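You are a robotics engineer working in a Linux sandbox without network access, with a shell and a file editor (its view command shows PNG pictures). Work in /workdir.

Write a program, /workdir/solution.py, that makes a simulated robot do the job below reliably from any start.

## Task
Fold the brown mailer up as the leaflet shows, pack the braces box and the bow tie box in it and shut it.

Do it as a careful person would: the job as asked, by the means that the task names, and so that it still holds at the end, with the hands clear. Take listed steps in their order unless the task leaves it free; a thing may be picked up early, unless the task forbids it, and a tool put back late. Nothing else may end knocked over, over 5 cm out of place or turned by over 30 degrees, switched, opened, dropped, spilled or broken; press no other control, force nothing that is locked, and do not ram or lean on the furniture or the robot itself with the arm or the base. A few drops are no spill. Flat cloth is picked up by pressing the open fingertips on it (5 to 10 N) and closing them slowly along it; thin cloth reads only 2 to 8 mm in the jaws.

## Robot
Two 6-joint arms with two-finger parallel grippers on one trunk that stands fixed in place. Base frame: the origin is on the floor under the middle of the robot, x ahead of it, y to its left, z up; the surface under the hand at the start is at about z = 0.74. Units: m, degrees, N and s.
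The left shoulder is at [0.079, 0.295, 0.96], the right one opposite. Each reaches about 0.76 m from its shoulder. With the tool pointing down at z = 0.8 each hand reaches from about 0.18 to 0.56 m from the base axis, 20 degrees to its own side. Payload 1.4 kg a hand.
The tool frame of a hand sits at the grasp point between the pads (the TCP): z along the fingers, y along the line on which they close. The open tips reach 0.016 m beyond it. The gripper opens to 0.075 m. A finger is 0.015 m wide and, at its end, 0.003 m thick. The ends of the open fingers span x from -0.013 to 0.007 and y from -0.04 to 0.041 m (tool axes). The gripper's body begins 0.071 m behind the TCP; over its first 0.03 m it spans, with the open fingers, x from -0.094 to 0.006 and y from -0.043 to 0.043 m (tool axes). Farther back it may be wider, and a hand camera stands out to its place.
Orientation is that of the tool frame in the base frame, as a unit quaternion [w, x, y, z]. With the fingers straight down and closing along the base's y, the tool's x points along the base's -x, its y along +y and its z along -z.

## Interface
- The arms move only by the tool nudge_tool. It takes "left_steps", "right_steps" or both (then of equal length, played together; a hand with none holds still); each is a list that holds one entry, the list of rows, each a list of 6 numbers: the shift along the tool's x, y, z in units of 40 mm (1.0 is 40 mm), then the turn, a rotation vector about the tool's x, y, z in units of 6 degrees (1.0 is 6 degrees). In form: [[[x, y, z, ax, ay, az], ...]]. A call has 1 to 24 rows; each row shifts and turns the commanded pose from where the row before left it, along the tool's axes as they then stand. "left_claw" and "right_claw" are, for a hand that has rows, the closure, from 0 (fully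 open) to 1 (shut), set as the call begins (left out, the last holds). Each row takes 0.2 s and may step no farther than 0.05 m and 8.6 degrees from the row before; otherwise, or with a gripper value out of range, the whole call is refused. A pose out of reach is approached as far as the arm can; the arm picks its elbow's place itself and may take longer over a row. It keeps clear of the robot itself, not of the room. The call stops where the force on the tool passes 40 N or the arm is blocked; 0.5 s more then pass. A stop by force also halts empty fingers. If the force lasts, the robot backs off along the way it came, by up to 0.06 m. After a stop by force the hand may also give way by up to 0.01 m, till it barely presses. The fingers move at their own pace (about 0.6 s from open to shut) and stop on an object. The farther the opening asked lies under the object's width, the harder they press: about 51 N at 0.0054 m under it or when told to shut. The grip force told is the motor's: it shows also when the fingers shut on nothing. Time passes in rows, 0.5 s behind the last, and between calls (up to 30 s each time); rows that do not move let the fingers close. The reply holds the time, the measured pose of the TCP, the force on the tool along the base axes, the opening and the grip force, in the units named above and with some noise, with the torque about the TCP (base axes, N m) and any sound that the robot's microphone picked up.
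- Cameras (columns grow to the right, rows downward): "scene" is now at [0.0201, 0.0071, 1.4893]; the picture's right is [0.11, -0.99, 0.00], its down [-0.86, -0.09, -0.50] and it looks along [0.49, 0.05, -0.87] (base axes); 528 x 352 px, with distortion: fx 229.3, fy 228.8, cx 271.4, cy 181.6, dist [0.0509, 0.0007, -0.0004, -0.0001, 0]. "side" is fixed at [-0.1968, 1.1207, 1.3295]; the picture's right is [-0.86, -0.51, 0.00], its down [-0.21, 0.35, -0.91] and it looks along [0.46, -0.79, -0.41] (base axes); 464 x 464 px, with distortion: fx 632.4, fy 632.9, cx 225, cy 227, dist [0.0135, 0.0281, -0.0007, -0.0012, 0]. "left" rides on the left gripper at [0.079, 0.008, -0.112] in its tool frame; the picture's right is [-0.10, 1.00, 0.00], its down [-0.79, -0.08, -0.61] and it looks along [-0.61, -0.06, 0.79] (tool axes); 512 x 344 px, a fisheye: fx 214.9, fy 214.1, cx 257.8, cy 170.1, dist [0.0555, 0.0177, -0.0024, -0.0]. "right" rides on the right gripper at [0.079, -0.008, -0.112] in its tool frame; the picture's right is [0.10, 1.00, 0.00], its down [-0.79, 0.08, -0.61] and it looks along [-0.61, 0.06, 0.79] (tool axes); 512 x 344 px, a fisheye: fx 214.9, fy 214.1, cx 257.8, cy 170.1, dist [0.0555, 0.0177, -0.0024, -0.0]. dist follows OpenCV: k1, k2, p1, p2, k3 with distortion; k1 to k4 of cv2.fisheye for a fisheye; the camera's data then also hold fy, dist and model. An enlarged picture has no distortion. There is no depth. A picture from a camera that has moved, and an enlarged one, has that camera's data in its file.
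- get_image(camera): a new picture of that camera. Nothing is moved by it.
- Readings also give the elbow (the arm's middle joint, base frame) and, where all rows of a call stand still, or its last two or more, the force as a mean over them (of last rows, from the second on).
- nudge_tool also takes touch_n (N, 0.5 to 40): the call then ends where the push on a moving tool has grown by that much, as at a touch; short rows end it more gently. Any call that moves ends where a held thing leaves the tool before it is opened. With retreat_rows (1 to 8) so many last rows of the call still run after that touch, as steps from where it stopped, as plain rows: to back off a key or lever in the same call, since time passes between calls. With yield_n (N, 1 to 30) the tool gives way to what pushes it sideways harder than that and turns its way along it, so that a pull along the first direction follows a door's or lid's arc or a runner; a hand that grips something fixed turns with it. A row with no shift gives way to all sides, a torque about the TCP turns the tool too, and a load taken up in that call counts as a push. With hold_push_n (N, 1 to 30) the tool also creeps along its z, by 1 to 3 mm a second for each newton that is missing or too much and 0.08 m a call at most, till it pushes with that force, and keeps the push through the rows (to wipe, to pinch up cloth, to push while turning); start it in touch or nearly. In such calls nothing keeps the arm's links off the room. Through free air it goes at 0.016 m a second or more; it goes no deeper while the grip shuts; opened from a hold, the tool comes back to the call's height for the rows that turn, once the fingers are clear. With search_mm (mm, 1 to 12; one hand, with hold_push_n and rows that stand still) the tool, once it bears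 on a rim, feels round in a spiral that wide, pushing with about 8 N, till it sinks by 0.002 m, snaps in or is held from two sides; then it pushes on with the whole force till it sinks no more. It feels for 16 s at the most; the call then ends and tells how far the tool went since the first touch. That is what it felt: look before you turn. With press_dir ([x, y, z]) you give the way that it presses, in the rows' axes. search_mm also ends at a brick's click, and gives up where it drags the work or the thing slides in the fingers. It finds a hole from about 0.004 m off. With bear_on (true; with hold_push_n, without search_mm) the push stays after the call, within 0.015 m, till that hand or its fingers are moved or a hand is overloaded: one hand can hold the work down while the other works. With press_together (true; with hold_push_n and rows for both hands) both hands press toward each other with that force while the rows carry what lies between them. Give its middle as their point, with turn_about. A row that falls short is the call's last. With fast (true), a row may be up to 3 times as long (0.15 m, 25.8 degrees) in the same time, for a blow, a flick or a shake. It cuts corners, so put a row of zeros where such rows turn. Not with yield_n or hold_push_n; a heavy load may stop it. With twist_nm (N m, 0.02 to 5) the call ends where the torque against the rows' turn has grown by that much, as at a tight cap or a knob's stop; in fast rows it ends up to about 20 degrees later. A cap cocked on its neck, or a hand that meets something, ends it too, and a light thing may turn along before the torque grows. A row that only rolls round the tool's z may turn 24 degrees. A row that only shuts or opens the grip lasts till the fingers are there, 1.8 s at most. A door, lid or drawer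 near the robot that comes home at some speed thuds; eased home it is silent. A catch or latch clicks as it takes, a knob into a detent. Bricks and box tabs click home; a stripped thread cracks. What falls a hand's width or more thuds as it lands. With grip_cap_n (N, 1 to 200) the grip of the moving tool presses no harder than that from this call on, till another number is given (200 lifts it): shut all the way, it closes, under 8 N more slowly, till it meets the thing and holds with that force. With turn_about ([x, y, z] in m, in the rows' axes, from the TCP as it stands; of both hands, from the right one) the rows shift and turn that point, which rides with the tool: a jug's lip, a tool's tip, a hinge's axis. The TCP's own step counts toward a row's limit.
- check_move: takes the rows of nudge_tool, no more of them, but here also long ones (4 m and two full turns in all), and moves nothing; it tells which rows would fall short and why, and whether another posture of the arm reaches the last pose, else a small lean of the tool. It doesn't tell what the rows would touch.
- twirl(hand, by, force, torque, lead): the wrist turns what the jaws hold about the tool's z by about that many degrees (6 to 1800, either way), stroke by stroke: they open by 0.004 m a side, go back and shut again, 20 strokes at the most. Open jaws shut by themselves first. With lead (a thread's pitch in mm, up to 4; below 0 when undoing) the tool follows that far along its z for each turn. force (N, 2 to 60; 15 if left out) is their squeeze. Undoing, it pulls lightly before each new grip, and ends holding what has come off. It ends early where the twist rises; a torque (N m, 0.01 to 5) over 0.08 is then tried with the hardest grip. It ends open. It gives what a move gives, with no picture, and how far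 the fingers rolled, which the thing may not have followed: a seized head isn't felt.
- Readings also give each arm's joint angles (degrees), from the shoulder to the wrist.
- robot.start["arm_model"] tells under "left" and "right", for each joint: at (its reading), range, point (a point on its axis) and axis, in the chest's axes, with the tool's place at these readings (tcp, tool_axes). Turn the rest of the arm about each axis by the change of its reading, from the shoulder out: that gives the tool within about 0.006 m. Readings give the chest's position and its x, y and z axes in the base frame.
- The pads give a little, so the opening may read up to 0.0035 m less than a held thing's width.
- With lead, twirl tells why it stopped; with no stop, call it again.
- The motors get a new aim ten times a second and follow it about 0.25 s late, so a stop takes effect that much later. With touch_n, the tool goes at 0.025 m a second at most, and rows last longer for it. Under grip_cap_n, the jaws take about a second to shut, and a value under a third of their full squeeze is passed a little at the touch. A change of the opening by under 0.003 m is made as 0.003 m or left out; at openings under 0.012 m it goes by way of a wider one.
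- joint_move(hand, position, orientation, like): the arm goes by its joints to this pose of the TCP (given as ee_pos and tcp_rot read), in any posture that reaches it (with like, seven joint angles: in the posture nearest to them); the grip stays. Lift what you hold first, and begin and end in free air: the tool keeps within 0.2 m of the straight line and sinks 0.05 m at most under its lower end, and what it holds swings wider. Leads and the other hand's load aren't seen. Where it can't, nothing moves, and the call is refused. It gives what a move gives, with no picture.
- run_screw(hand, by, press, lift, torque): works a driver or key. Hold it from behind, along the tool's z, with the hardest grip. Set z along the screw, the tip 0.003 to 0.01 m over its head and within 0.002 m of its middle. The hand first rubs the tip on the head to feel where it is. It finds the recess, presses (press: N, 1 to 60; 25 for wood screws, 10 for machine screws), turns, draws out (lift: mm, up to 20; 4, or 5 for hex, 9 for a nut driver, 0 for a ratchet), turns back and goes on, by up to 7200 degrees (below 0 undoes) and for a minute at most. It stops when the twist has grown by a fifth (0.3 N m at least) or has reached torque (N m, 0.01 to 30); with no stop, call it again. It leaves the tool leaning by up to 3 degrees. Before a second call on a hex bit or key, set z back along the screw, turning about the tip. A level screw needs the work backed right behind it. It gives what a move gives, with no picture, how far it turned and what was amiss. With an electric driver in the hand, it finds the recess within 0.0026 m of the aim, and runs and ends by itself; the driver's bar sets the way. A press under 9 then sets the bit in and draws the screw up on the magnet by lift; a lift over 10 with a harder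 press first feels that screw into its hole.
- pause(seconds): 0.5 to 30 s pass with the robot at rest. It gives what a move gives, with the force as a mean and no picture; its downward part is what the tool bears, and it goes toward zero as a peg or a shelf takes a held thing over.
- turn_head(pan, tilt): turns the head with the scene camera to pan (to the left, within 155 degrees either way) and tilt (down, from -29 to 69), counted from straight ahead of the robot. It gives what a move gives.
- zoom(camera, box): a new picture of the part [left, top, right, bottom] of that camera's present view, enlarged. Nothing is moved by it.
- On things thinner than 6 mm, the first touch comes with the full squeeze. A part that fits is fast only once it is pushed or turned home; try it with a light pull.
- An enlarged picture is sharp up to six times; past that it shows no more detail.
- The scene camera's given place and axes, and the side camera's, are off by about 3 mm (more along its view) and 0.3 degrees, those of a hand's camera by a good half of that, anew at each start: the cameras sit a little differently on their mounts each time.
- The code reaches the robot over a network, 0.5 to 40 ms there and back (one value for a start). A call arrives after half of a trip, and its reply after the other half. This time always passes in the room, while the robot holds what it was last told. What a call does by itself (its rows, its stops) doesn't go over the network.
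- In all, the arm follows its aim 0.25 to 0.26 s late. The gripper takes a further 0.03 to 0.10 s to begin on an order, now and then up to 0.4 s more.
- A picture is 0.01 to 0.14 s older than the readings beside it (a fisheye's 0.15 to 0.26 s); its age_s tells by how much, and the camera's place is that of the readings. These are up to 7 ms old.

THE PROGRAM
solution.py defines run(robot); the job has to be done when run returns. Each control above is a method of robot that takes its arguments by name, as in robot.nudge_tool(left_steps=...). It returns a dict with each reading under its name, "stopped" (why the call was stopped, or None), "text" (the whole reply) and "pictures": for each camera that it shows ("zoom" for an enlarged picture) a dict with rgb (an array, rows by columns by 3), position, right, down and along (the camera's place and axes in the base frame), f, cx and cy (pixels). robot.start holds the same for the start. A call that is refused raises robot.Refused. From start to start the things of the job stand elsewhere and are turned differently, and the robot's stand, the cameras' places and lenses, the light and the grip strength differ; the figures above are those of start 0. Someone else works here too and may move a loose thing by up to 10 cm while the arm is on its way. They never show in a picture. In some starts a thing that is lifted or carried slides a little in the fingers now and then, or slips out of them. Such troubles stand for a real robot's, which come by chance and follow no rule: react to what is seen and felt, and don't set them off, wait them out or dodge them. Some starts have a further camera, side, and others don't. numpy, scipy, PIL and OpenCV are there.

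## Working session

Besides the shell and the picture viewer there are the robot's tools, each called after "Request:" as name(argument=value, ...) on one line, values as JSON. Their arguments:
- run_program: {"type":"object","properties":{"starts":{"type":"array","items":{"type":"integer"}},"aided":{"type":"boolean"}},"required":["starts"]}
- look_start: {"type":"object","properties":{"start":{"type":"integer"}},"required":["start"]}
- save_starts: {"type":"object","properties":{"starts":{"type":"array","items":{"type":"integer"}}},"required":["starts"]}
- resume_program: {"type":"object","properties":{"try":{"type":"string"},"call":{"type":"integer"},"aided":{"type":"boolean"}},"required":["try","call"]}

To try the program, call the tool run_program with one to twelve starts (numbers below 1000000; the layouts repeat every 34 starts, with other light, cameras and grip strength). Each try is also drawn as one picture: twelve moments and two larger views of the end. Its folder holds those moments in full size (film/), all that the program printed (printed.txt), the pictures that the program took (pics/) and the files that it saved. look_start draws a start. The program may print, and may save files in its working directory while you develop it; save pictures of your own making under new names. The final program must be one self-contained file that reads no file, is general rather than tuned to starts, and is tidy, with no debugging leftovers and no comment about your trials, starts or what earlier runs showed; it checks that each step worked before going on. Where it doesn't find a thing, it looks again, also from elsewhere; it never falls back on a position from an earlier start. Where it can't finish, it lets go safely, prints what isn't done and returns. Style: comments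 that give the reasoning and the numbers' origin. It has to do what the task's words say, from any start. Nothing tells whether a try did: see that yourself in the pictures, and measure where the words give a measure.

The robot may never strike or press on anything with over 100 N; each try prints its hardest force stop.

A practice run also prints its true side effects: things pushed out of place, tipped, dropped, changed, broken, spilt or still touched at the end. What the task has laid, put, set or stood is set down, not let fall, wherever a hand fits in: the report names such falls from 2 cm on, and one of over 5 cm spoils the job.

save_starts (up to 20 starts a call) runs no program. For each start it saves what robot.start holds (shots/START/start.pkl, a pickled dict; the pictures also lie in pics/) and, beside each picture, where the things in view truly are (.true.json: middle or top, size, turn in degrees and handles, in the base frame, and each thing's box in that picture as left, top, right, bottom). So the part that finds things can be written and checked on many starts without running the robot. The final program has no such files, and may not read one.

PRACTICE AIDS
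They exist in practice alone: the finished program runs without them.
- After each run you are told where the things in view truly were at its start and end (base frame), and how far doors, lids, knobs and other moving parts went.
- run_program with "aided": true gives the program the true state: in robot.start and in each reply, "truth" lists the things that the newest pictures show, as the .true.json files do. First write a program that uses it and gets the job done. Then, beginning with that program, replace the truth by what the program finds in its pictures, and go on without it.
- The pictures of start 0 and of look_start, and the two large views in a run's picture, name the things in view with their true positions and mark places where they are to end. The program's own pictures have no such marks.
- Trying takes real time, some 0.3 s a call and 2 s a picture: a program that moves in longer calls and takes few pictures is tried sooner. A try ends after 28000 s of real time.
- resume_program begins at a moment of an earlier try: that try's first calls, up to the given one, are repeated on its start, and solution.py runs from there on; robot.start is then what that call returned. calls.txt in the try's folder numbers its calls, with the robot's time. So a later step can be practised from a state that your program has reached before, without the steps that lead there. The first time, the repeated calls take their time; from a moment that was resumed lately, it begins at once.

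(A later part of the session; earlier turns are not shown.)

```bash
cd /workdir; wc -l src/*.py dev/*.py; cat solution.py; cat src/geom.py src/mailer.py
```

```text
   203 src/arm.py
   346 src/fold.py
    86 src/geom.py
   335 src/job.py
    72 src/mailer.py
    60 src/pack.py
   225 src/see.py
    30 dev/a.py
    21 dev/b.py
   159 dev/base.py
    45 dev/body.py
    26 dev/c.py
    27 dev/c1.py
    36 dev/c2.py
    12 dev/c3.py
    35 dev/c4.py
    22 dev/c5.py
    12 dev/c6.py
    14 dev/d.py
    82 dev/dbg.py
    64 dev/dry.py
    12 dev/drypatch.py
    17 dev/e.py
    39 dev/ev.py
    11 dev/f.py
    22 dev/g.py
    10 dev/g2.py
    21 dev/g3.py
    12 dev/h.py
    65 dev/harness.py
    17 dev/i.py
    18 dev/k1.py
    14 dev/mont.py
    15 dev/ov.py
     7 dev/ov2.py
    10 dev/ov3.py
    17 dev/ov4.py
    29 dev/reach.py
    28 dev/t1.py
    10 dev/t2.py
     9 dev/t3.py
    13 dev/top.py
    66 dev/vis.py
  2374 total
import sys; sys.path.insert(0,'/workdir/dev')
from harness import *
def run(robot): drive(robot,ALL)
import re
from contextlib import suppress
import numpy as np
import cv2
from scipy.ndimage import map_coordinates
from scipy.optimize import least_squares, minimize
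from scipy.spatial.transform import Rotation

# Lengths are in mm and angles in degrees, except in the robot's own calls.
TABLE = 740.0
HANDS = ("left", "right")
UP = np.array([0.0, 0.0, 1.0])


def vec(*v):
    return np.array(v, float)


def unit(v):
    v = np.asarray(v, float)
    return v / np.linalg.norm(v)


def cos(a):
    return np.cos(np.radians(a))


def sin(a):
    return np.sin(np.radians(a))


def rot(v):
    """Rotation matrix of a rotation vector in degrees."""
    return cv2.Rodrigues(np.radians(np.asarray(v, float)))[0]


def rotvec(R):
    return np.degrees(cv2.Rodrigues(np.ascontiguousarray(R))[0].ravel())


def square_up(M):
    U, _, V = np.linalg.svd(M)
    return U @ V


def axes(z, x):
    """The frame with this z whose x is nearest to the x given."""
    z = unit(z)
    x = unit(np.asarray(x, float) - z * np.dot(x, z))
    return np.c_[x, np.cross(z, x), z]


def wrap(a):
    return (a + 180) % 360 - 180


class Pose:
    def __init__(self, p=(0, 0, 0), R=np.eye(3)):
        self.p, self.R = np.array(p, float), np.array(R, float)

    def __mul__(self, other):
        if isinstance(other, Pose):
            return Pose(self.p + self.R @ other.p, self.R @ other.R)
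        return self.p + np.asarray(other, float) @ self.R.T

    def inv(self):
        return Pose(-self.R.T @ self.p, self.R.T)

    def shifted(self, d):
        return Pose(self.p + d, self.R)

    def towards(self, other, t):
        return Pose(self.p + t * (other.p - self.p), self.R @ rot(t * rotvec(self.R.T @ other.R)))

    @property
    def yaw(self):
        return np.degrees(np.arctan2(self.R[1, 0], self.R[0, 0]))


def on_table(x, y, yaw):
    return Pose((x, y, TABLE), rot((0, 0, yaw)))


def turn_about(point, v):
    R = rot(v)
    return Pose(point - R @ np.asarray(point, float), R)
from geom import *
# ---
# The mailer as measured in pictures of the flat blank. Its frame: the origin lies under the middle of
# the floor, y runs toward the lid, x to the right. For each panel: the panel it hangs on, the way it
# runs from its crease, the crease's distance from the origin, and the outline. Only the right half is
# listed: a panel that spans the middle gives half its outline, the others have a mirrored twin.
CARD = 3.0
LAYOUT = {
    "floor": (None, None, 0, [(93.3, -56.5), (93.3, 56.5)]),
    "front": ("floor", (0, -1), 56.5, [(89.8, -116.8), (89.8, -56.5)]),
    "back": ("floor", (0, 1), 56.5, [(89.8, 56.5), (89.8, 117.5)]),
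    "lid": ("back", (0, 1), 117.5, [(82, 117.5), (82, 227.2)]),
    "tuck": ("lid", (0, 1), 227.2, [(77, 227.2), (77, 258), (74, 269), (66, 277), (55, 280)]),
    "front ear": ("front", (1, 0), 89.8, [(89.8, -114.8), (116, -113), (141, -98.5), (141, -62.5), (137.5, -58.8), (89.8, -58.8)]),
    "back ear": ("back", (1, 0), 89.8, [(89.8, 58.8), (137.5, 58.8), (141, 62.5), (141, 98.5), (116, 113), (89.8, 114.8)]),
    "wing": ("lid", (1, 0), 82, [(82, 119.5), (95, 122), (110, 132), (122, 146), (133, 165), (133, 201), (82, 219)]),
    "outer wall": ("floor", (1, 0), 93.3, [(93.3, -57.7), (154.3, -57.7), (154.3, 57.7), (93.3, 57.7)]),
    "wall top": ("outer wall", (1, 0), 154.3, [(154.3, -54), (161.1, -54), (161.1, 54), (154.3, 54)]),
    "inner wall": ("wall top", (1, 0), 161.1, [(161.1, -54), (218, -50.5), (218, 50.5), (161.1, 54)]),
}


def build_panels():
    """name -> (parent, a point on the crease, the crease's axis, the outline anticlockwise)."""
    panels = {}
    for name, (parent, way, distance, outline) in LAYOUT.items():
        way, right = vec(*way or (0, 1), 0), np.array(outline, float)
        left = right[::-1] * (-1, 1)
        if way[0] == 0:
            halves = [(name, parent, way, np.vstack([right, left]))]
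        else:
            halves = [(f"{hand} {name}", parent if parent in panels else f"{hand} {parent}", w, o)
                      for hand, w, o in (("right", way, right), ("left", -way, left))]
        for key, above, w, o in halves:
            panels[key] = (above, w * distance + UP * CARD / 2, np.cross(w, UP), o)
    return panels


PANELS = build_panels()


def panel_poses(folds):
    """Each panel's displacement from its flat place, for these crease angles (0 where left out)."""
    poses = {None: Pose()}
    for name, (parent, point, axis, _) in PANELS.items():
        poses[name] = poses[parent] * turn_about(point, axis * folds[name]) if folds.get(name) else poses[parent]
    return poses


def slab(outline, thickness):
    """Points round the lower and upper rim of a convex plate, close enough to follow a fisheye's bending."""
    outline = np.asarray(outline, float)
    rim = np.vstack([np.linspace(a, b, int(np.linalg.norm(b - a) / 40) + 1, endpoint=False)
                     for a, b in zip(outline, np.roll(outline, -1, 0))])
    return np.vstack([np.c_[rim, np.full(len(rim), z)] for z in (0, thickness)])


PLATES = {name: slab(panel[3], CARD) for name, panel in PANELS.items()}


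def mailer_shape(folds):
    poses = panel_poses(folds)
    return [poses[name] * plate for name, plate in PLATES.items()]


# The two things to pack: length, width and height.
GOODS = {"braces box": (120, 52, 18), "bow tie box": (110, 55, 18)}


def goods_shape(name):
    length, width, height = GOODS[name]
    return [slab(np.array([(1, 1), (-1, 1), (-1, -1), (1, -1)]) * (length / 2, width / 2), height)]
```

```bash
cd /workdir; cat src/arm.py
```

```text
from geom import *
# ---
TIP = vec(1.5, 0, 16)  # the middle of the finger ends, in the tool's frame
JOINTS = [0, 1, 3, 4, 5, 6]  # the third of the seven entries is a dummy
STIFFNESS = vec(300, 350, 300, 14, 14, 9)  # N m per rad, from force readings against lag
# Error model of an arm, as (mean, spread): joint zeros, camera mount (shift, turn),
# shoulder mount (shift, turn) and the give of four joints per N m of their own weight.
ERROR_MEAN = np.r_[np.zeros(6), 0, 0, 1, 0, -0.1, 0, 0, 0, -2.5, 0, -1.05, 0, 0.03, 0.12, 0.53, 0.85]
ERROR_SPREAD = np.r_[1, 1, 1, 2.5, 2.5, 2.5, 2, 2, 2, .15, .15, .15, 6, 4, 2, .2, .3, .2, .03, .06, .12, .2]


class Arm:
    def __init__(self, name, start):
        model, chest = start["arm_model"][name], 1000 * vec(*start["chest position"])
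        self.name, self.side = name, 1 if name == "left" else -1
        self.zero = np.array(model["at"])[JOINTS]
        self.low, self.high = np.array(model["range"])[JOINTS].T
        self.points = 1000 * np.array(model["point"])[JOINTS] + chest
        self.axes = np.array([unit(model["axis"][j]) for j in JOINTS])
        self.tool = Pose(1000 * np.array(model["tcp"]) + chest, square_up(np.array(model["tool_axes"]).T))
        self.error = ERROR_MEAN.copy()

    def chain(self, q):
        R, t, A, P = np.eye(3), np.zeros(3), np.zeros((6, 3)), np.zeros((6, 3))
        for j, turn in enumerate(self.axes * (q - self.zero)[:, None]):
            A[j], P[j] = R @ self.axes[j], R @ self.points[j] + t
            R = R @ rot(turn)
            t = P[j] - R @ self.points[j]
        return Pose(t, R) * self.tool, A, P

    def solve(self, pose, q, rounds=40):
        """Joint angles for a pose, and by how much it is missed (mm; 1 degree counts as 2.6)."""
        for _ in range(rounds):
            now, A, P = self.chain(q)
            e = np.r_[pose.p - now.p, 150 * np.radians(rotvec(pose.R @ now.R.T))]
            if e @ e < 1e-3:
                break
            J = np.vstack([np.cross(A, now.p - P).T, 150 * A.T])
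            dq = np.degrees(np.linalg.solve(J.T @ J + 10 * np.eye(6), J.T @ e))
            q = np.clip(q + dq * min(1, 25 / np.abs(dq).max()), self.low - 10, self.high + 10)
        return q, np.linalg.norm(e)

    def weight_torque(self, q):
        tool, A, P = self.chain(q)
        centres = np.vstack([(P[1:5] + P[2:6]) / 2, tool * (-35, 0, -100)])
        masses = vec(1.4, 1.0, 0.45, 0.4, 0.75)
        return vec(*[A[j] @ np.cross(masses[j - 1:] @ (centres[j - 1:] - P[j]), -9.81e-3 * UP) for j in range(1, 5)])

    def bend(self, torque, error):
        return error[:6] + np.r_[0, error[18:] * torque, 0]

    def mount(self, error):
        return turn_about(self.points[0], error[15:18]).shifted(error[12:15])

    def true_pose(self, q, error=None, torque=None):
        error = self.error if error is None else error
        torque = self.weight_torque(q) if torque is None else torque
        return self.mount(error) * self.chain(q + self.bend(torque, error))[0]

    def joints_for(self, pose, q):
        """The readings at which the tool truly is at this pose, and the miss."""
        q, miss = self.solve(self.mount(self.error).inv() * pose, q)
        return q - self.bend(self.weight_torque(q), self.error), miss

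    def margin(self, q):
        return min((q - self.low).min(), (self.high - q).min())

    def first_guess(self, pose):
        d = pose.p - self.points[0]
        return vec(np.degrees(np.arctan2(d[1], d[0])) * self.axes[0, 2], 35, 85, 60, 90, 0)

    def ease(self, pose):
        """How far, in degrees or mm, the arm stays from its limits and from the robot's shoulder plate."""
        q, miss = self.joints_for(pose, self.first_guess(pose))
        # The camera and the wrist, with their radii; the plate ends at x = 160 and lies between z = 834 and 900.
        x, _, z = (pose * [(84, 0, -118), (-44, 0, -165), (-44, 0, -240)]).T
        plate = np.hypot(np.maximum(x - 160, 0), np.maximum(abs(z - 867) - 33, 0)) - (25, 50, 50)
        # Below 32 degrees of bend the elbow is too near straight to follow a path.
        return min(self.margin(q), q[2] - 32, plate.min()) - 100 * (miss > 1)

    def give(self, q, force):
        """Joint lead with which the finger ends push with this force."""
        tool, A, P = self.chain(q)
        return np.degrees(np.cross(A, tool * TIP - P) @ force / 1000 / STIFFNESS)

    def read(self, reply):
        w, x, y, z = reply[self.name + "_tcp_rot"]
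        reading = Pose(1000 * vec(*reply[self.name + "_ee_pos"]), Rotation.from_quat([x, y, z, w]).as_matrix())
        self.reading = reading
        self.q = self.solve(reading, np.array(reply[self.name + "_joint angles"])[JOINTS])[0]
        self.force = vec(*reply[self.name + "_ft_force"])
        self.gap = 1000 * reply[self.name + "_finger_gap"]

    @property
    def pose(self):
        return self.true_pose(self.q)


class Stopped(Exception):
    pass


class Hands:
    """Moves the arms along paths given in true poses."""
    clicks = 0

    def __init__(self, robot):
        self.robot = robot
        self.arms = {h: Arm(h, robot.start) for h in HANDS}
        for arm in self.arms.values():
            arm.read(robot.start)
            self.forget_aim(arm)

    def forget_aim(self, arm):
        arm.command, arm.aim, arm.aim_q, arm.push = arm.reading, arm.pose, arm.q, np.zeros(3)

    def call(self, name, **arguments):
        try:
            reply = getattr(self.robot, name)(**arguments)
        except self.robot.Refused as refusal:
            raise Stopped(f"{name} was refused: {refusal}") from None
        self.clicks += len(re.findall(r"\bclick\b", "".join(re.findall("heard:.*", reply["text"]))))
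        if "left_ee_pos" in reply:
            for arm in self.arms.values():
                arm.read(reply)
        return reply

    def jump(self, hand, pose):
        arm = self.arms[hand]
        q, _ = arm.joints_for(pose, arm.first_guess(pose))
        command = arm.chain(q)[0]
        x, y, z, w = Rotation.from_matrix(command.R).as_quat()
        reply = self.call("joint_move", hand=hand, position=(command.p / 1000).tolist(), orientation=[w, x, y, z],
                          like=np.insert(q, 2, 0).tolist())
        if reply["stopped"]:
            for arm in self.arms.values():
                self.forget_aim(arm)
            raise Stopped(reply["stopped"])
        arm.command, arm.aim, arm.aim_q, arm.push = command, pose, q, np.zeros(3)

    def rows(self, paths, step, turn):
        """For each hand the steps through its waypoints, as (command, pose, joint angles, push, waypoint's number)."""
        rows = {h: [] for h in paths}
        last = {h: (self.arms[h].aim, self.arms[h].push) for h in paths}
        q = {h: self.arms[h].aim_q for h in paths}
        for i, goals in enumerate(zip(*paths.values())):
            goal = dict(zip(paths, goals))
            n = max(max(np.linalg.norm(goal[h][0].p - last[h][0].p) / step,
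                        np.linalg.norm(rotvec(last[h][0].R.T @ goal[h][0].R)) / turn,
                        np.linalg.norm(goal[h][1] - last[h][1]) / 3, 1) for h in paths)
            n = int(np.ceil(n - 1e-6))
            for h in paths:
                arm, shift = self.arms[h], Pose(TIP)
                for t in np.arange(1, n + 1) / n:
                    pose = (last[h][0] * shift).towards(goal[h][0] * shift, t) * shift.inv()
                    push = (1 - t) * last[h][1] + t * np.asarray(goal[h][1], float)
                    q[h], miss = arm.joints_for(pose, q[h])
                    if miss > 1 or arm.margin(q[h]) < -1:
                        raise Stopped(f"the {h} hand cannot reach there {q[h].round()} {miss:.1f}")
                    rows[h].append((arm.chain(q[h] + arm.give(q[h], push))[0], pose, q[h], push, i))
            last = goal
        return rows

    def move(self, paths, step=25, turn=7, gaps={}, carrying=False, restarts=4, **options):
        """paths: for each hand a list of poses or of (pose, force); the hands pass their n-th entries together."""
        paths = {h: [w if isinstance(w, tuple) else (w, np.zeros(3)) for w in (p if isinstance(p, list) else [p])]
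                 for h, p in paths.items()}
        rows = self.rows(paths, step, turn)
        numbers = [row[-1] for row in next(iter(rows.values()))]
        for first in range(0, len(numbers), 24):
            arguments = dict(options)
            for h in paths:
                arm, steps = self.arms[h], []
                for command, arm.aim, arm.aim_q, arm.push, _ in rows[h][first:first + 24]:
                    d = arm.command.inv() * command
                    steps.append(np.r_[d.p / 40, rotvec(d.R) / 6].tolist())
                    arm.command = command
                arguments[h + "_steps"] = [steps]
                if h in gaps:
                    arguments[h + "_claw"] = float(np.clip(1 - gaps[h] / 75, 0, 1))
            reply = self.call("nudge_tool", **arguments)
            stop = reply["stopped"]
            if not stop:
                continue
            # A stop drops the commands of both hands to where they are, so one that holds the work must press anew.
            holder = {h: (arm.aim, arm.push * (0.8 if f"({h} hand): the force" in stop else 1))
                      for h, arm in self.arms.items() if h not in paths and arm.aim * TIP @ UP < TABLE + 200}
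            for arm in self.arms.values():
                self.forget_aim(arm)
            if holder and restarts:
                self.move(holder, step, restarts=0)
            # Card that springs off the fingers counts as a lost load; that and a stop for the holder's sake do no harm.
            harmless = "held thing left" in stop or any(f"({h} hand)" in stop for h in holder)
            row = re.search(r"row (\d+)", stop)
            if carrying or "touch_n" in options and not harmless:
                break
            if not (harmless and row):
                raise Stopped(stop)
            if not restarts:
                break
            done = numbers[min(first + int(row[1]), len(numbers)) - 1]
            return self.move({h: p[done:] for h, p in paths.items()}, step, turn, gaps, False, restarts - 1, **options)
        return reply
```

```bash
cd /workdir; cat src/see.py
```

```text
from arm import *
from mailer import *
# ---
def ramp(value, zero, one):
    return np.clip((value - zero) / (one - zero), 0, 1)


class Camera:
    def __init__(self, picture):
        self.rgb, self.model, self.dist = picture["rgb"], picture.get("model"), picture.get("dist")
        self.f = vec(picture["f"], picture.get("fy", picture["f"]))
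        self.centre = vec(picture["cx"], picture["cy"])
        self.pose = Pose(1000 * np.asarray(picture["position"]),
                         square_up(np.c_[picture["right"], picture["down"], picture["along"]]))
        smooth = cv2.GaussianBlur(self.rgb.astype(np.float32), (0, 0), 0.7) + 2
        red, self.green, blue = smooth.transpose(2, 0, 1)
        self.green_red, self.blue_red, blue_green = self.green / red, blue / red, blue / self.green
        # Ratios of channels do not change with the light. Green to red is about 0.5 on the table, 0.8 on the
        # card and 1.0 on white; blue to green is 0.7 on the card, 0.9 on white and 1.4 on the blue box.
        reddish = ramp(self.green_red, 0.68, 0.58)
        # Upright card is tinged red by the table, but stays yellower than it: by 0.3 in this measure.
        yellow = np.log(self.green_red) / 4 - np.log(blue_green)
        card = ramp(yellow - np.average(yellow, weights=reddish + 1e-6), 0.11, 0.21)
        self.table = reddish * (1 - card)
        bright = ramp(self.green / np.average(self.green, weights=self.table + 1e-6), 1.1, 1.5)
        self.looks_like = {"mailer": card, "braces box": (1 - reddish) * (1 - card) * ramp(blue_green, 0.78, 0.85) * bright,
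                           "bow tie box": (1 - reddish) * ramp(blue_green, 1.02, 1.15)}

    def project(self, points, pose=None):
        x, y, z = ((pose or self.pose).inv() * np.atleast_2d(points)).T
        d = self.dist
        if self.model == "fisheye":
            r = np.hypot(x, y) + 1e-9
            t = np.arctan2(r, z)
            k = t * np.polyval([d[3], d[2], d[1], d[0], 1], t * t) / r
            u, v = x * k, y * k
        else:
            u, v = x / np.maximum(z, 1), y / np.maximum(z, 1)
            if d is not None:
                r2 = u * u + v * v
                k = np.polyval([d[4], d[1], d[0], 1], r2)
                u, v = (u * k + 2 * d[2] * u * v + d[3] * (r2 + 2 * u * u),
                        v * k + d[2] * (r2 + 2 * v * v) + 2 * d[3] * u * v)
        return self.centre + self.f * np.c_[u, v]

    def inside(self, uv, border=4):
        return (uv > border).all(-1) & (uv < vec(*self.rgb.shape[1::-1]) - 1 - border).all(-1)

    def sample(self, image, uv):
        return map_coordinates(image, [uv[..., 1], uv[..., 0]], order=1, mode="nearest")

    def cover(self, shape, pose):
        """The share of each pixel that a shape, a list of convex solids, covers at this pose."""
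        mask = np.zeros(self.green.shape, np.uint8)
        uv = np.clip(self.project(pose * np.vstack(shape)), -2000, 2000)
        for part in np.split((16 * uv).astype(np.int32), np.cumsum([len(s) for s in shape[:-1]], dtype=int)):
            cv2.fillConvexPoly(mask, cv2.convexHull(part), 255, cv2.LINE_AA, 4)
        return mask.astype(np.float32) / 255

    def plan(self, image, height):
        """The picture laid out on a level plane, on the grid of PLAN."""
        uv = self.project(np.c_[PLAN.reshape(-1, 2), np.full(PLAN[..., 0].size, height)]).reshape(PLAN.shape)
        return self.sample(image, uv) * self.inside(uv, 1)

    def search(self, name, shape):
        """Where a flat thing lies: the place at which most of its top has its colour and most of its rim is table."""
        height, best = TABLE + shape[0][:, 2].max(), (0, None)
        own, table = self.plan(self.looks_like[name], height), self.plan(self.table, height)
        half = int(max(np.hypot(*s[:, :2].T).max() for s in shape) / GRID) + 7
        own, table = (np.pad(layer, half).astype(np.float32) for layer in (own, table))
        for yaw in range(0, 360 if len(shape) > 1 else 180, 6):
            top = np.zeros((2 * half + 1, 2 * half + 1), np.float32)
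            for part in shape:
                cells = np.round((part @ rot(yaw * UP).T)[:, 1::-1] / GRID + half).astype(np.int32)
                cv2.fillConvexPoly(top, cv2.convexHull(cells), 1)
            rim = cv2.dilate(top, np.ones((11, 11))) - cv2.dilate(top, np.ones((3, 3)))
            score = (cv2.matchTemplate(own - table / 4, top / top.sum(), cv2.TM_CCORR).clip(0)
                     * cv2.matchTemplate(table, rim / rim.sum(), cv2.TM_CCORR))
            if score.max() > best[0]:
                best = score.max(), on_table(*PLAN[np.unravel_index(score.argmax(), score.shape)], yaw)
        return best

    def fit(self, name, place, guess, steps):
        """The numbers for which place(numbers), a shape and its pose, covers most of the thing and least table."""
        gain, guess, steps = self.looks_like[name] - self.table, np.array(guess, float), np.array(steps, float)
        for size in (1, 0.3):
            simplex = size * np.vstack([np.zeros(len(guess)), np.eye(len(guess))])
            result = minimize(lambda x: -np.vdot(gain, self.cover(*place(guess + x * steps))), simplex[0],
                              method="Nelder-Mead", options=dict(initial_simplex=simplex, xatol=0.02, fatol=3))
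            guess = guess + result.x * steps
        return guess


GRID = 4
PLAN = np.stack(np.meshgrid(np.arange(100., 900, GRID), np.arange(-800., 800, GRID), indexing="ij"), -1)

# The straight cuts of the blank's right half, front to back, and its floor slots.
CUTS = [[(11, -116.8), (89.8, -116.8)], [(89.8, -114.8), (116, -113), (141, -98.5), (141, -62.5)],
        [(141, -57.7), (154.3, -57.7)], [(154.3, -54), (218, -50.5), (218, -42)], [(218, -16), (218, 16)],
        [(218, 42), (218, 50.5), (154.3, 54)], [(154.3, 57.7), (141, 57.7)],
        [(141, 62.5), (141, 98.5), (116, 113), (91, 114.8)],
        [(95, 122), (110, 132), (122, 146), (133, 165), (133, 201), (82, 219), (82, 227)],
        [(77, 228), (77, 258)], [(55, 280), (0, 280)],
        [(84, 17.7), (84, 41.2)], [(88, 41.2), (88, 17.7)], [(84, -41.2), (84, -17.7)], [(88, -17.7), (88, -41.2)]]


def outline_samples(spacing=4):
    """Points on the flat blank's upper rim and the rim's direction there (card on the left)."""
    points, directions = [], []
    for cut in CUTS:
        for a, b in zip(np.array(cut[:-1], float), np.array(cut[1:], float)):
            length, d = np.linalg.norm(b - a), unit(b - a)
            for t in np.linspace(2, length - 2, max(2, int(length / spacing))):
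                x, y = a + t * d
                points += [(x, y, CARD), (-x, y, CARD)]
                directions += [(d[0], d[1], 0), (d[0], -d[1], 0)]
    return np.array(points), np.array(directions)


def find_rim(cam, uv, normal, reach):
    """Along each normal, the step from brown card to red table: its offset in px, and whether there is one."""
    t = np.arange(-reach - 3, reach + 3.01, 0.5)
    line = uv[:, None] + normal[:, None] * t[:, None]
    g, gr, br = (cam.sample(image, line) for image in (cam.green, cam.green_red, cam.blue_red))
    card = (gr > 0.68) & (gr < 0.97) & (br > 0.35) & (br < 0.8)
    drop = np.zeros_like(g)
    drop[:, 6:-6] = (g[:, 4:-8] - g[:, 8:-4]) / (g[:, 4:-8] + 10) * (
        card[:, :-12] & card[:, 2:-10] & ((gr[:, 12:] < 0.66) | (gr[:, 10:-2] < 0.66) | (g[:, 10:-2] < 0.55 * g[:, 2:-10])))
    red_beyond = np.cumsum((gr < 0.62)[:, ::-1], 1)[:, ::-1] > 0
    score = drop * red_beyond * np.exp(-0.25 * (t / reach) ** 2)
    i, k = np.arange(len(uv)), np.clip(score.argmax(1), 3, len(t) - 4)
    near = np.arange(-2, 3)
    w = np.maximum([g[i, k + j - 1] - g[i, k + j + 1] for j in near], 0) ** 2
    return t[k] + 0.5 * near @ w / (w.sum(0) + 1e-9), (score.max(1) > 0.1) & cam.inside(uv)


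def nudged(pose, x):
    return Pose(pose.p + x[:3], rot(x[3:]) @ pose.R)


def locate_camera(cam, guess, reaches=(24, 16, 10, 6, 4, 3, 3), samples=outline_samples()):
    """The camera's pose in the flat blank's frame, its information matrix and the counts of fitting and found rim points."""
    points, directions = samples
    x, prior = np.zeros(6), np.diag(1 / vec(10, 10, 10, 3.5, 3.5, 3.5) ** 2)
    for reach in reaches:
        pose = nudged(guess, x)
        uv = cam.project(points, pose)
        along = cam.project(points + directions, pose) - uv
        normal = np.c_[-along[:, 1], along[:, 0]] / np.linalg.norm(along, axis=1)[:, None]
        offset, found = find_rim(cam, uv, normal, reach)
        found &= (pose.inv() * points)[:, 2] > 20
        if found.sum() < 20:
            return guess, np.eye(6), 0, 0
        seen = (uv + normal * offset[:, None])[found]

        def misfit(x):
            return ((cam.project(points[found], nudged(guess, x)) - seen) * normal[found]).sum(1)

        for scale in (0.3, 0.3, 0.15, 0.15):
            r = misfit(x)
            J = np.array([(misfit(x + 0.01 * e) - r) / 0.01 for e in np.eye(6)]).T
            w = 1 / (1 + (r / (scale * reach)) ** 2)
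            information = J.T @ (J * w[:, None])
            x = x - np.linalg.solve(information + 0.15 * reach * prior, J.T @ (w * r) + 0.15 * reach * prior @ x)
    return nudged(guess, x), information, int((np.abs(misfit(x)) < 1).sum()), int(found.sum())


class Sight:
    """A hand camera's picture with the posture it was taken in."""

    def __init__(self, arm, picture):
        self.arm, self.cam, self.q, self.torque = arm, Camera(picture), arm.q, arm.weight_torque(arm.q)
        self.on_tool = arm.chain(arm.q)[0].inv() * self.cam.pose
        self.cam.pose = self.camera_pose(arm.error)

    def camera_pose(self, error):
        mount = Pose(self.on_tool.p + error[6:9], rot(error[9:12]) @ self.on_tool.R)
        return self.arm.true_pose(self.q, error, self.torque) * mount

    def match(self, blank):
        """Fits the flat blank's outline, starting over from turned guesses where the first does not hold."""
        guess, best = blank.inv() * self.camera_pose(self.arm.error), (None, None, 0, 0)
        for x in np.vstack([np.zeros(3), 3 * np.eye(3), -3 * np.eye(3)]):
            best = max(best, locate_camera(self.cam, nudged(guess, np.r_[0, 0, 0, x])), key=lambda fit: fit[2])
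            if best[2] > max(100, 0.85 * best[3]):
                self.on_blank = best[0]
                noise = 0.25 * np.linalg.inv(best[1]) + np.diag(vec(.4, .4, .4, .08, .08, .08) ** 2)
                self.weight = np.linalg.cholesky(np.linalg.inv(noise)).T
                return True
        return False

    def misfit(self, error, blank):
        expected = blank.inv() * self.camera_pose(error)
        return self.weight @ np.r_[self.on_blank.p - expected.p, rotvec(self.on_blank.R @ expected.R.T)]


def calibrate(arms, series):
    """Fits both arms' errors to series of pictures, each given as (sights, the blank's rough place then).

    Returns the blank's place in the last series and the mean squared misfit, which is about 1 for a good fit.
    """
    n, start = len(ERROR_MEAN), np.array([(*blank.p[:2], blank.yaw) for _, blank in series])

    def unpack(x):
        return ({h: ERROR_MEAN + ERROR_SPREAD * x[i * n:i * n + n] for i, h in enumerate(HANDS)},
                [on_table(*place) for place in start + 10 * x[2 * n:].reshape(-1, 3)])

    def misfit(x):
        errors, places = unpack(x)
        return np.concatenate([s.misfit(errors[s.arm.name], place) for (sights, _), place in zip(series, places) for s in sights] + [x])

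    x = np.concatenate([(arms[h].error - ERROR_MEAN) / ERROR_SPREAD for h in HANDS] + [np.zeros(start.size)])
    for _ in range(6):
        fit = least_squares(misfit, x, method="lm", xtol=1e-3, ftol=1e-3)
        errors, places = unpack(fit.x)
        # Six numbers of unit spread hardly ever add up to more than 7: such a picture was misread and is left out.
        rated = [(np.linalg.norm(s.misfit(errors[s.arm.name], place)), s, sights)
                 for (sights, _), place in zip(series, places) for s in sights]
        worst, sight, sights = max(rated, key=lambda r: r[0])
        if worst < 7:
            break
        sights.remove(sight)
    for h in HANDS:
        arms[h].error = errors[h]
    return places[-1], np.mean(fit.fun ** 2)
```

```bash
cd /workdir; cat src/job.py
```

```text
from see import *
# ---
SIDE = {"left": -1, "right": 1}  # the sign of each hand's side in the mailer's frame
OTHER = {"left": "right", "right": "left"}
DOWN = np.diag([-1.0, 1.0, -1.0])
BALANCE = Pose((0, 45, 0))  # the point of the flat blank about which it needs least room to turn
# Where a finger may press on the blank's right half, at least 25 mm inside its outline.
FINGER_SPOTS = [(0, -80), (60, -85), (110, -80), (50, 0), (100, 0), (140, 0), (185, 0), (50, 85), (110, 80), (0, 150),
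                (50, 150), (100, 175), (40, 200), (40, 245)]


def plan_cells(points):
    return np.round((points[:, :2] - PLAN[0, 0]) / GRID).astype(np.int32)[:, ::-1].copy()


class Job:
    def __init__(self, robot):
        self.hands, self.folds, self.scene_error, self.goods = Hands(robot), {}, Pose(), {}
        self.arms, self.series = self.hands.arms, []

    def rest(self, *hands):
        for hand in hands or HANDS:
            self.hands.jump(hand, self.leaning(hand, vec(300, -440 * SIDE[hand], 1000), 20))

    def leaning(self, hand, tip, lean):
        """The pose with the finger ends at this place in which the tool leans toward its own shoulder."""
        away = tip - self.arms[hand].points[0]
        R = rot(np.degrees(np.arctan2(away[1], away[0])) * UP) @ rot((0, -lean, 0)) @ DOWN
        return Pose(tip - R @ TIP, R)

    def scene(self, around=None, radius=0):
        """A picture from the head, enlarged to this radius around a point if one is given."""
        if around is None:
            self.wide = cam = Camera(self.hands.call("get_image", camera="scene")["pictures"]["scene"])
        else:
            (u, v), (rows, columns) = self.wide.project(around)[0], self.wide.green.shape
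            r = radius * self.wide.f[0] / np.linalg.norm(around - self.wide.pose.p)
            window = np.clip([u - 1.3 * r, v - r, u + 1.3 * r, v + r], 0, [columns, rows] * 2)
            cam = Camera(self.hands.call("zoom", camera="scene", box=window.tolist())["pictures"]["zoom"])
        cam.pose = self.scene_error * cam.pose
        return cam

    def track(self, *creases):
        """Measures where the mailer is now, and the angles of the creases named."""
        cam = self.scene(self.box * (0, 50, 30), 250)

        def place(x):
            return mailer_shape({**self.folds, **dict(zip(creases, x[3:]))}), on_table(*x[:3])

        guess = [*self.box.p[:2], self.box.yaw] + [self.folds.get(c, 0) for c in creases]
        x = cam.fit("mailer", place, guess, [8, 8, 3] + [10] * len(creases))
        self.box = on_table(*x[:3])
        self.folds.update(zip(creases, x[3:]))
        log('  track', x, T())  # DEV
        DUMP(self, cam)  # DEV

    def survey(self):
        """Finds the blank, the goods and the free part of the table."""
        self.rest()
        self.hands.call("turn_head", pan=0, tilt=60)
        self.find_blank()
        for name in GOODS:
            self.find_goods(name)
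        cam = self.wide
        things = [cam.cover(mailer_shape({}), self.box)] + [cam.cover(goods_shape(n), p) for n, p in self.goods.items()]
        free = cam.plan(np.maximum(cam.table, cv2.dilate(sum(things), np.ones((7, 7)))), TABLE) > 0.5
        self.free = cv2.morphologyEx(free.astype(np.uint8), cv2.MORPH_OPEN, np.ones((5, 5)))
        x, y = PLAN.transpose(2, 0, 1)
        self.near = np.percentile(np.where(self.free, x, 1000).min(0)[abs(y[0]) < 400], 70)
        self.far = np.percentile(np.where(self.free, x, 0).max(0)[abs(y[0]) < 260], 10)
        log('  near', self.near, 'far', self.far)  # DEV

    def find_blank(self):
        score, self.box = self.scene().search("mailer", mailer_shape({}))
        self.track()

    def find_goods(self, name, cam=None):
        cam, shape = cam or self.scene(), goods_shape(name)
        score, pose = cam.search(name, shape)
        self.goods[name] = on_table(*cam.fit(name, lambda x: (shape, on_table(*x)), [*pose.p[:2], pose.yaw], (6, 6, 4)))
        log('  goods', name, round(score, 2), self.goods[name].p, round(self.goods[name].yaw))  # DEV
        return score > 0.25

    def viewpoints(self, arm, count):
        """Poses over the blank from which the hand's camera sees it, as unlike each other as can be."""
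        found = []
        for dx, dy in ((-60, 60), (40, 60), (-60, -40), (40, -40), (0, 0)):
            for yaw in range(-160, 161, 40):
                for tilt in ((0, 0, 0), (0, 35, 0), (35, 0, 0), (-35, 0, 0), (0, -25, 0)):
                    pose = Pose(self.box.p + (dx, dy * arm.side, 110), rot(yaw * UP) @ DOWN @ rot(tilt))
                    eye, sight = pose * (79, 0, -112), pose.R @ (-0.61, 0, 0.79)
                    spot = eye + sight * (TABLE - eye[2]) / min(sight[2], -0.01)
                    if (sight[2] < -0.55 and np.linalg.norm(spot - self.box * (0, 30, 0)) < 120
                            and (pose * (-44, 0, -190))[0] > 240 and arm.ease(pose) > 8):
                        found.append((arm.joints_for(pose, arm.first_guess(pose))[0], pose))
        spread = np.array([q for q, _ in found]) * (2, 2, 2, 1, 1, 0.5)
        chosen = [np.linalg.norm(spread - spread.mean(0), axis=1).argmin()]
        while len(chosen) < count:
            chosen.append(np.linalg.norm(spread[:, None] - spread[chosen], axis=2).min(1).argmax())
        return [found[i][1] for i in sorted(chosen, key=lambda i: found[i][0][5])]

    def calibrate(self):
        """Measures the arms' errors with the flat blank as the target, and ties the head's camera to them."""
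        for _ in range(3):
            sights, before = [], self.box
            for hand, arm in self.arms.items():
                for pose in self.viewpoints(arm, 8):
                    self.hands.jump(hand, pose)
                    sight = self.hand_view(hand)
                    if sight.match(self.box):
                        sights.append(sight)
                self.rest(hand)
            self.find_blank()
            log('  sights', [sum(s.arm is arm for s in sights) for arm in self.arms.values()])  # DEV
            if self.lies_at(before, 4, 1.5) and all(sum(s.arm is arm for s in sights) >= 4 for arm in self.arms.values()):
                break
        else:
            raise Stopped("the hands' cameras did not get a steady view of the blank")
        self.series.append((sights, self.box))
        box, misfit = calibrate(self.arms, self.series)
        log('  cal', round(misfit, 2), [len(s) for s, _ in self.series], box.p, box.yaw, T())  # DEV
        shift, self.box = box * self.box.inv(), box
        self.scene_error, self.goods = shift * self.scene_error, {n: shift * p for n, p in self.goods.items()}
        self.rest()

    def lies_at(self, goal, distance=12, angle=4):
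        off = goal.inv() * self.box
        return np.hypot(*off.p[:2]) < distance and abs(off.yaw) < angle

    def way(self, hand, point, tilt=0, lean=0, yaw=0, roll=0, push=(0, 0, 0), finger=0):
        """A waypoint in the mailer's frame, given for the right hand and mirrored for the left.

        The tool stands on the point with its camera toward the robot. It then rolls about itself, leans toward the
        robot, tilts toward its own side and swings round toward the robot by yaw. finger is how far outward of the
        middle of the jaws the spot lies that is put on the point.
        """
        s = SIDE[hand]
        R = self.box.R @ rot(-s * yaw * UP) @ rot((0, s * tilt, 0)) @ rot((lean, 0, 0)) @ axes(-UP, (s * sin(roll), -cos(roll), 0))
        tip = self.box * (vec(*point) * (s, 1, 1))
        return Pose(tip - R @ (TIP - (0, s * finger, 0)), R), self.box.R @ (vec(*push) * (s, 1, 1))

    def staging(self, hand, pose, back, up, out):
        """Poses in free air: behind and above this one, moved ahead or back to where the arm is most at ease, then outward."""
        poses = [(pose * Pose((0, 0, -back))).shifted((ahead, 0, up)) for ahead in (0, up / 2, -up / 2)]
        above = max(poses, key=lambda p: min(self.arms[hand].ease(p), 20))
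        return [above] + [above.shifted((0, -out * SIDE[hand], 0))] * (out > 0)

    def approach(self, hand, way, gap=0, back=50, up=60, out=0):
        """Brings a hand from its rest to a waypoint, from behind and above."""
        *nearer, first = self.staging(hand, way[0], back, up, out)
        if abs(self.arms[hand].gap - gap) > 20:
            self.go(hand, self.arms[hand].aim, gap=gap, grip_cap_n=200)
        self.hands.jump(hand, first)
        self.go(hand, *nearer, way[0] * Pose((0, 0, -10)), way, gap=gap, grip_cap_n=200)

    def withdraw(self, hand, back=50, up=60, out=0, **options):
        pose = self.arms[hand].aim
        self.go(hand, pose, pose * Pose((0, 0, -back)), *self.staging(hand, pose, back, up, out), **options)
        self.rest(hand)

    def go(self, hand, *ways, gap=None, **options):
        return self.hands.move({hand: list(ways)}, gaps={} if gap is None else {hand: gap}, **options)

    def hand_view(self, hand):
        self.hands.call("pause", seconds=0.5)
        return Sight(self.arms[hand], self.hands.call("get_image", camera=hand)["pictures"][hand])

    # ---- Sliding things about

    def slide(self, strokes):
        """Presses the finger ends on the first of their points and draws them through the others.

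        Card grips the fingers no better than it grips the table (both about 0.45), so it follows them only by
        some 70 percent, and pressing harder than 7 N merely jams the leaning tool.
        """
        def way(hand, point, lift=0, push=(0, 0, 0)):
            reach = np.linalg.norm((point - self.arms[hand].points[0])[:2])
            return self.leaning(hand, point + lift * UP, np.interp(reach, (510, 620), (25, 45))), vec(*push)

        for hand, points in strokes.items():
            self.hands.jump(hand, way(hand, points[0], 110)[0])
        self.hands.move({h: way(h, p[0], 12) for h, p in strokes.items()}, gaps=dict.fromkeys(strokes, 0))
        with suppress(Stopped):  # a jam only ends the stroke early
            self.hands.move({h: [way(h, p[0]), way(h, p[0], 0, -6 * UP)]
                             + [way(h, b, 0, 6 * (0.45 * unit(b - a + 1e-6) - UP)) for a, b in zip(p, p[1:])]
                             for h, p in strokes.items()}, step=10)
        self.hands.move({h: [self.arms[h].pose.shifted(z * UP) for z in (15, 110)] for h in strokes}, step=40)
        self.rest(*strokes)

    def can_slide(self, hand, points):
        """Which of these paths (paths by points by 3) a hand can follow with its tool leaning by 25 degrees."""
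        away = (points - self.arms[hand].points[0])[..., :2]
        reach = np.linalg.norm(away, axis=-1)
        camera_x = points[..., 0] - 150 * away[..., 0] / reach
        return ((reach > 240) & (reach < 535) & (camera_x > 185) & (points[..., 0] > self.near + 15)).all(-1)

    def blank_strokes(self, goal):
        """The two fingers' paths that bring the blank farthest toward the goal."""
        spots = np.array([(s * x, y, CARD) for x, y in FINGER_SPOTS for s in (1, -1)])
        here, there = self.box * BALANCE, goal * BALANCE
        best = 0, None
        for share in (1.35, 1, 0.7, 0.5, 0.35, 0.2):
            paths = np.stack([here.towards(there, t) * BALANCE.inv() * spots for t in np.linspace(0, share, 7)], 1)
            left, right = paths[self.can_slide("left", paths)], paths[self.can_slide("right", paths)]
            apart = left[:, None] - right
            span = np.linalg.norm(apart[:, :, 0], axis=-1)
            score = share * np.minimum(span, 330) * (apart[..., 1].min(-1) > 150)
            if score.size and score.max() > best[0]:
                i, j = np.unravel_index(score.argmax(), score.shape)
                best = score.max(), {"left": left[i], "right": right[j]}
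        if best[1]:
            return best[1]
        paths = np.stack([here.shifted(t * (there.p - here.p)) * BALANCE.inv() * spots for t in np.linspace(0, 1, 4)], 1)
        for hand in HANDS:
            for path in sorted(paths[self.can_slide(hand, paths)], key=lambda p: np.linalg.norm(p[0] - here.p)):
                return {hand: path}
        raise Stopped("the blank lies out of reach")

    def work_place(self, most=420):
        """Lid away from the robot, the front wall (117 mm) on the table and the tuck flap (280 mm) short of the leaflet."""
        return on_table(np.clip(min(max(self.near + 115, 372), self.far - 292), 330, most), 0, -90)

    def place_blank(self):
        goal = self.work_place()
        for _ in range(16):
            if self.lies_at(goal, 22, 8):
                return
            self.slide(self.blank_strokes(goal))
            self.find_blank()
        raise Stopped("the blank could not be slid to the working place")

    # ---- Carrying the goods

    def plan_carry(self, name, routes):
        """The easiest (hand, grasp in the box's frame, route) for the first route, a list of the box's poses, that has a fair one."""
        pose = self.goods[name]
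        grasps = []
        for hand, arm in self.arms.items():
            for flip in (0, 180):
                for lean in (15, 0, 28, -15, 38, -28):
                    R = rot(flip * UP) @ rot((0, -lean, 0)) @ DOWN
                    grasp = Pose(5 * UP - R @ TIP, R)
                    ease = min(arm.ease((pose * grasp).shifted(z * UP)) for z in (0, 80))
                    if ease > 3:
                        grasps.append((min(ease, 15), lean, hand, grasp))
        for route in routes:
            rated = []
            for turned in (route, [stop * Pose(R=rot(180 * UP)) for stop in route]):
                stops = [pose.towards(turned[0], t) for t in (0.25, 0.5, 0.75)] + turned
                rated += [(min(ease, *[self.arms[hand].ease(stop * grasp) for stop in stops]) - abs(lean - 15) / 20, hand, grasp, turned)
                          for ease, lean, hand, grasp in grasps]
            best = max(rated, key=lambda r: r[0], default=[0])
            if best[0] > 1:
                return best[1:]

    def pick(self, name, routes):
        for _ in range(5):
            plan = self.plan_carry(name, routes)
            if not plan:
                self.draw_nearer(name)
                continue
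            hand, grasp, _ = plan
            before = self.goods[name]
            self.hands.jump(hand, (before * grasp).shifted(80 * UP))
            self.go(hand, self.arms[hand].aim, gap=75)
            seen = self.find_goods(name, self.hand_view(hand).cam)
            off = before.inv() * self.goods[name]
            if abs(wrap(off.yaw)) > 90:
                off = off * Pose(R=rot(180 * UP))
            if seen and np.linalg.norm(off.p) < 15 and abs(off.yaw) < 10:
                pose = before * off * grasp
                self.go(hand, pose.shifted(25 * UP))
                self.go(hand, pose, step=6, touch_n=10)
                self.go(hand, self.arms[hand].aim, gap=0, grip_cap_n=20)
                log('  gap', self.arms[hand].gap)  # DEV
                if self.holds(hand, name):
                    return plan
                self.go(hand, self.arms[hand].aim, gap=75)
                self.go(hand, pose.shifted(80 * UP))
            self.rest(hand)
            self.find_goods(name)
        raise Stopped(f"the {name} could not be picked up")

    def draw_nearer(self, name):
        top = self.goods[name] * (0, 0, GOODS[name][2])
        hand = "left" if top[1] > 0 else "right"
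        way = vec(420, -370 * SIDE[hand], top[2]) - top
        self.slide({hand: [top, top + unit(way) * min(110, np.linalg.norm(way))]})
        self.find_goods(name)

    def holds(self, hand, name):
        return abs(self.arms[hand].gap - GOODS[name][1] + 1.5) < 5

    def parking_spots(self, name):
        """Places for a box beside the work, clear of the blank's way there and of the other box, nearest first."""
        goal = self.work_place()
        taken = (self.free == 0).astype(np.uint8)
        taken[(abs(PLAN[..., 1]) < 310) & (PLAN[..., 0] < goal.p[0] + 300)] = 1
        solids = [(self.box * BALANCE).towards(goal * BALANCE, t) * BALANCE.inv() * plate
                  for t in np.linspace(0, 1, 12) for plate in PLATES.values()]
        for solid in solids + [p * goods_shape(n)[0] for n, p in self.goods.items() if n != name]:
            cv2.fillConvexPoly(taken, cv2.convexHull(plan_cells(solid)), 1)
        room = GRID * cv2.distanceTransform(1 - taken, cv2.DIST_L2, 5)

        def clearance(pose):
            cells = plan_cells(pose * goods_shape(name)[0])
            return room[cells[:, 1].clip(0, len(room) - 1), cells[:, 0].clip(0, room.shape[1] - 1)].min()

        here = self.goods[name]
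        if clearance(here) > 20:
            return []
        spots = [on_table(x, y, 0) for x in range(310, 500, 30) for y in range(-560, 561, 15)]
        spots.sort(key=lambda p: np.linalg.norm(p.p - here.p) + 20 * max(0, 35 - clearance(p)))
        return spots[:12]

    def carry(self, hand, name, *ways, **options):
        """Moves a box in the jaws; false where it was lost or met something."""
        return not self.go(hand, *ways, carrying=True, **options)["stopped"] and self.holds(hand, name)

    def park(self, name):
        for _ in range(4):
            spots = self.parking_spots(name)
            if not spots:
                return
            hand, grasp, (_, target) = self.pick(name, [[spot.shifted(80 * UP), spot] for spot in spots])
            arm = self.arms[hand]
            if self.carry(hand, name, arm.aim.shifted(14 * UP), (target * grasp).shifted(14 * UP), step=20):
                self.go(hand, (target * grasp, -2 * UP), step=5)
            elif self.holds(hand, name):
                self.go(hand, arm.aim.shifted(-30 * UP), step=5, touch_n=6)
            self.go(hand, arm.aim, gap=75)
            self.go(hand, arm.aim.shifted(80 * UP))
            self.rest(hand)
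            self.find_goods(name)
        raise Stopped(f"the {name} could not be put out of the way")
```

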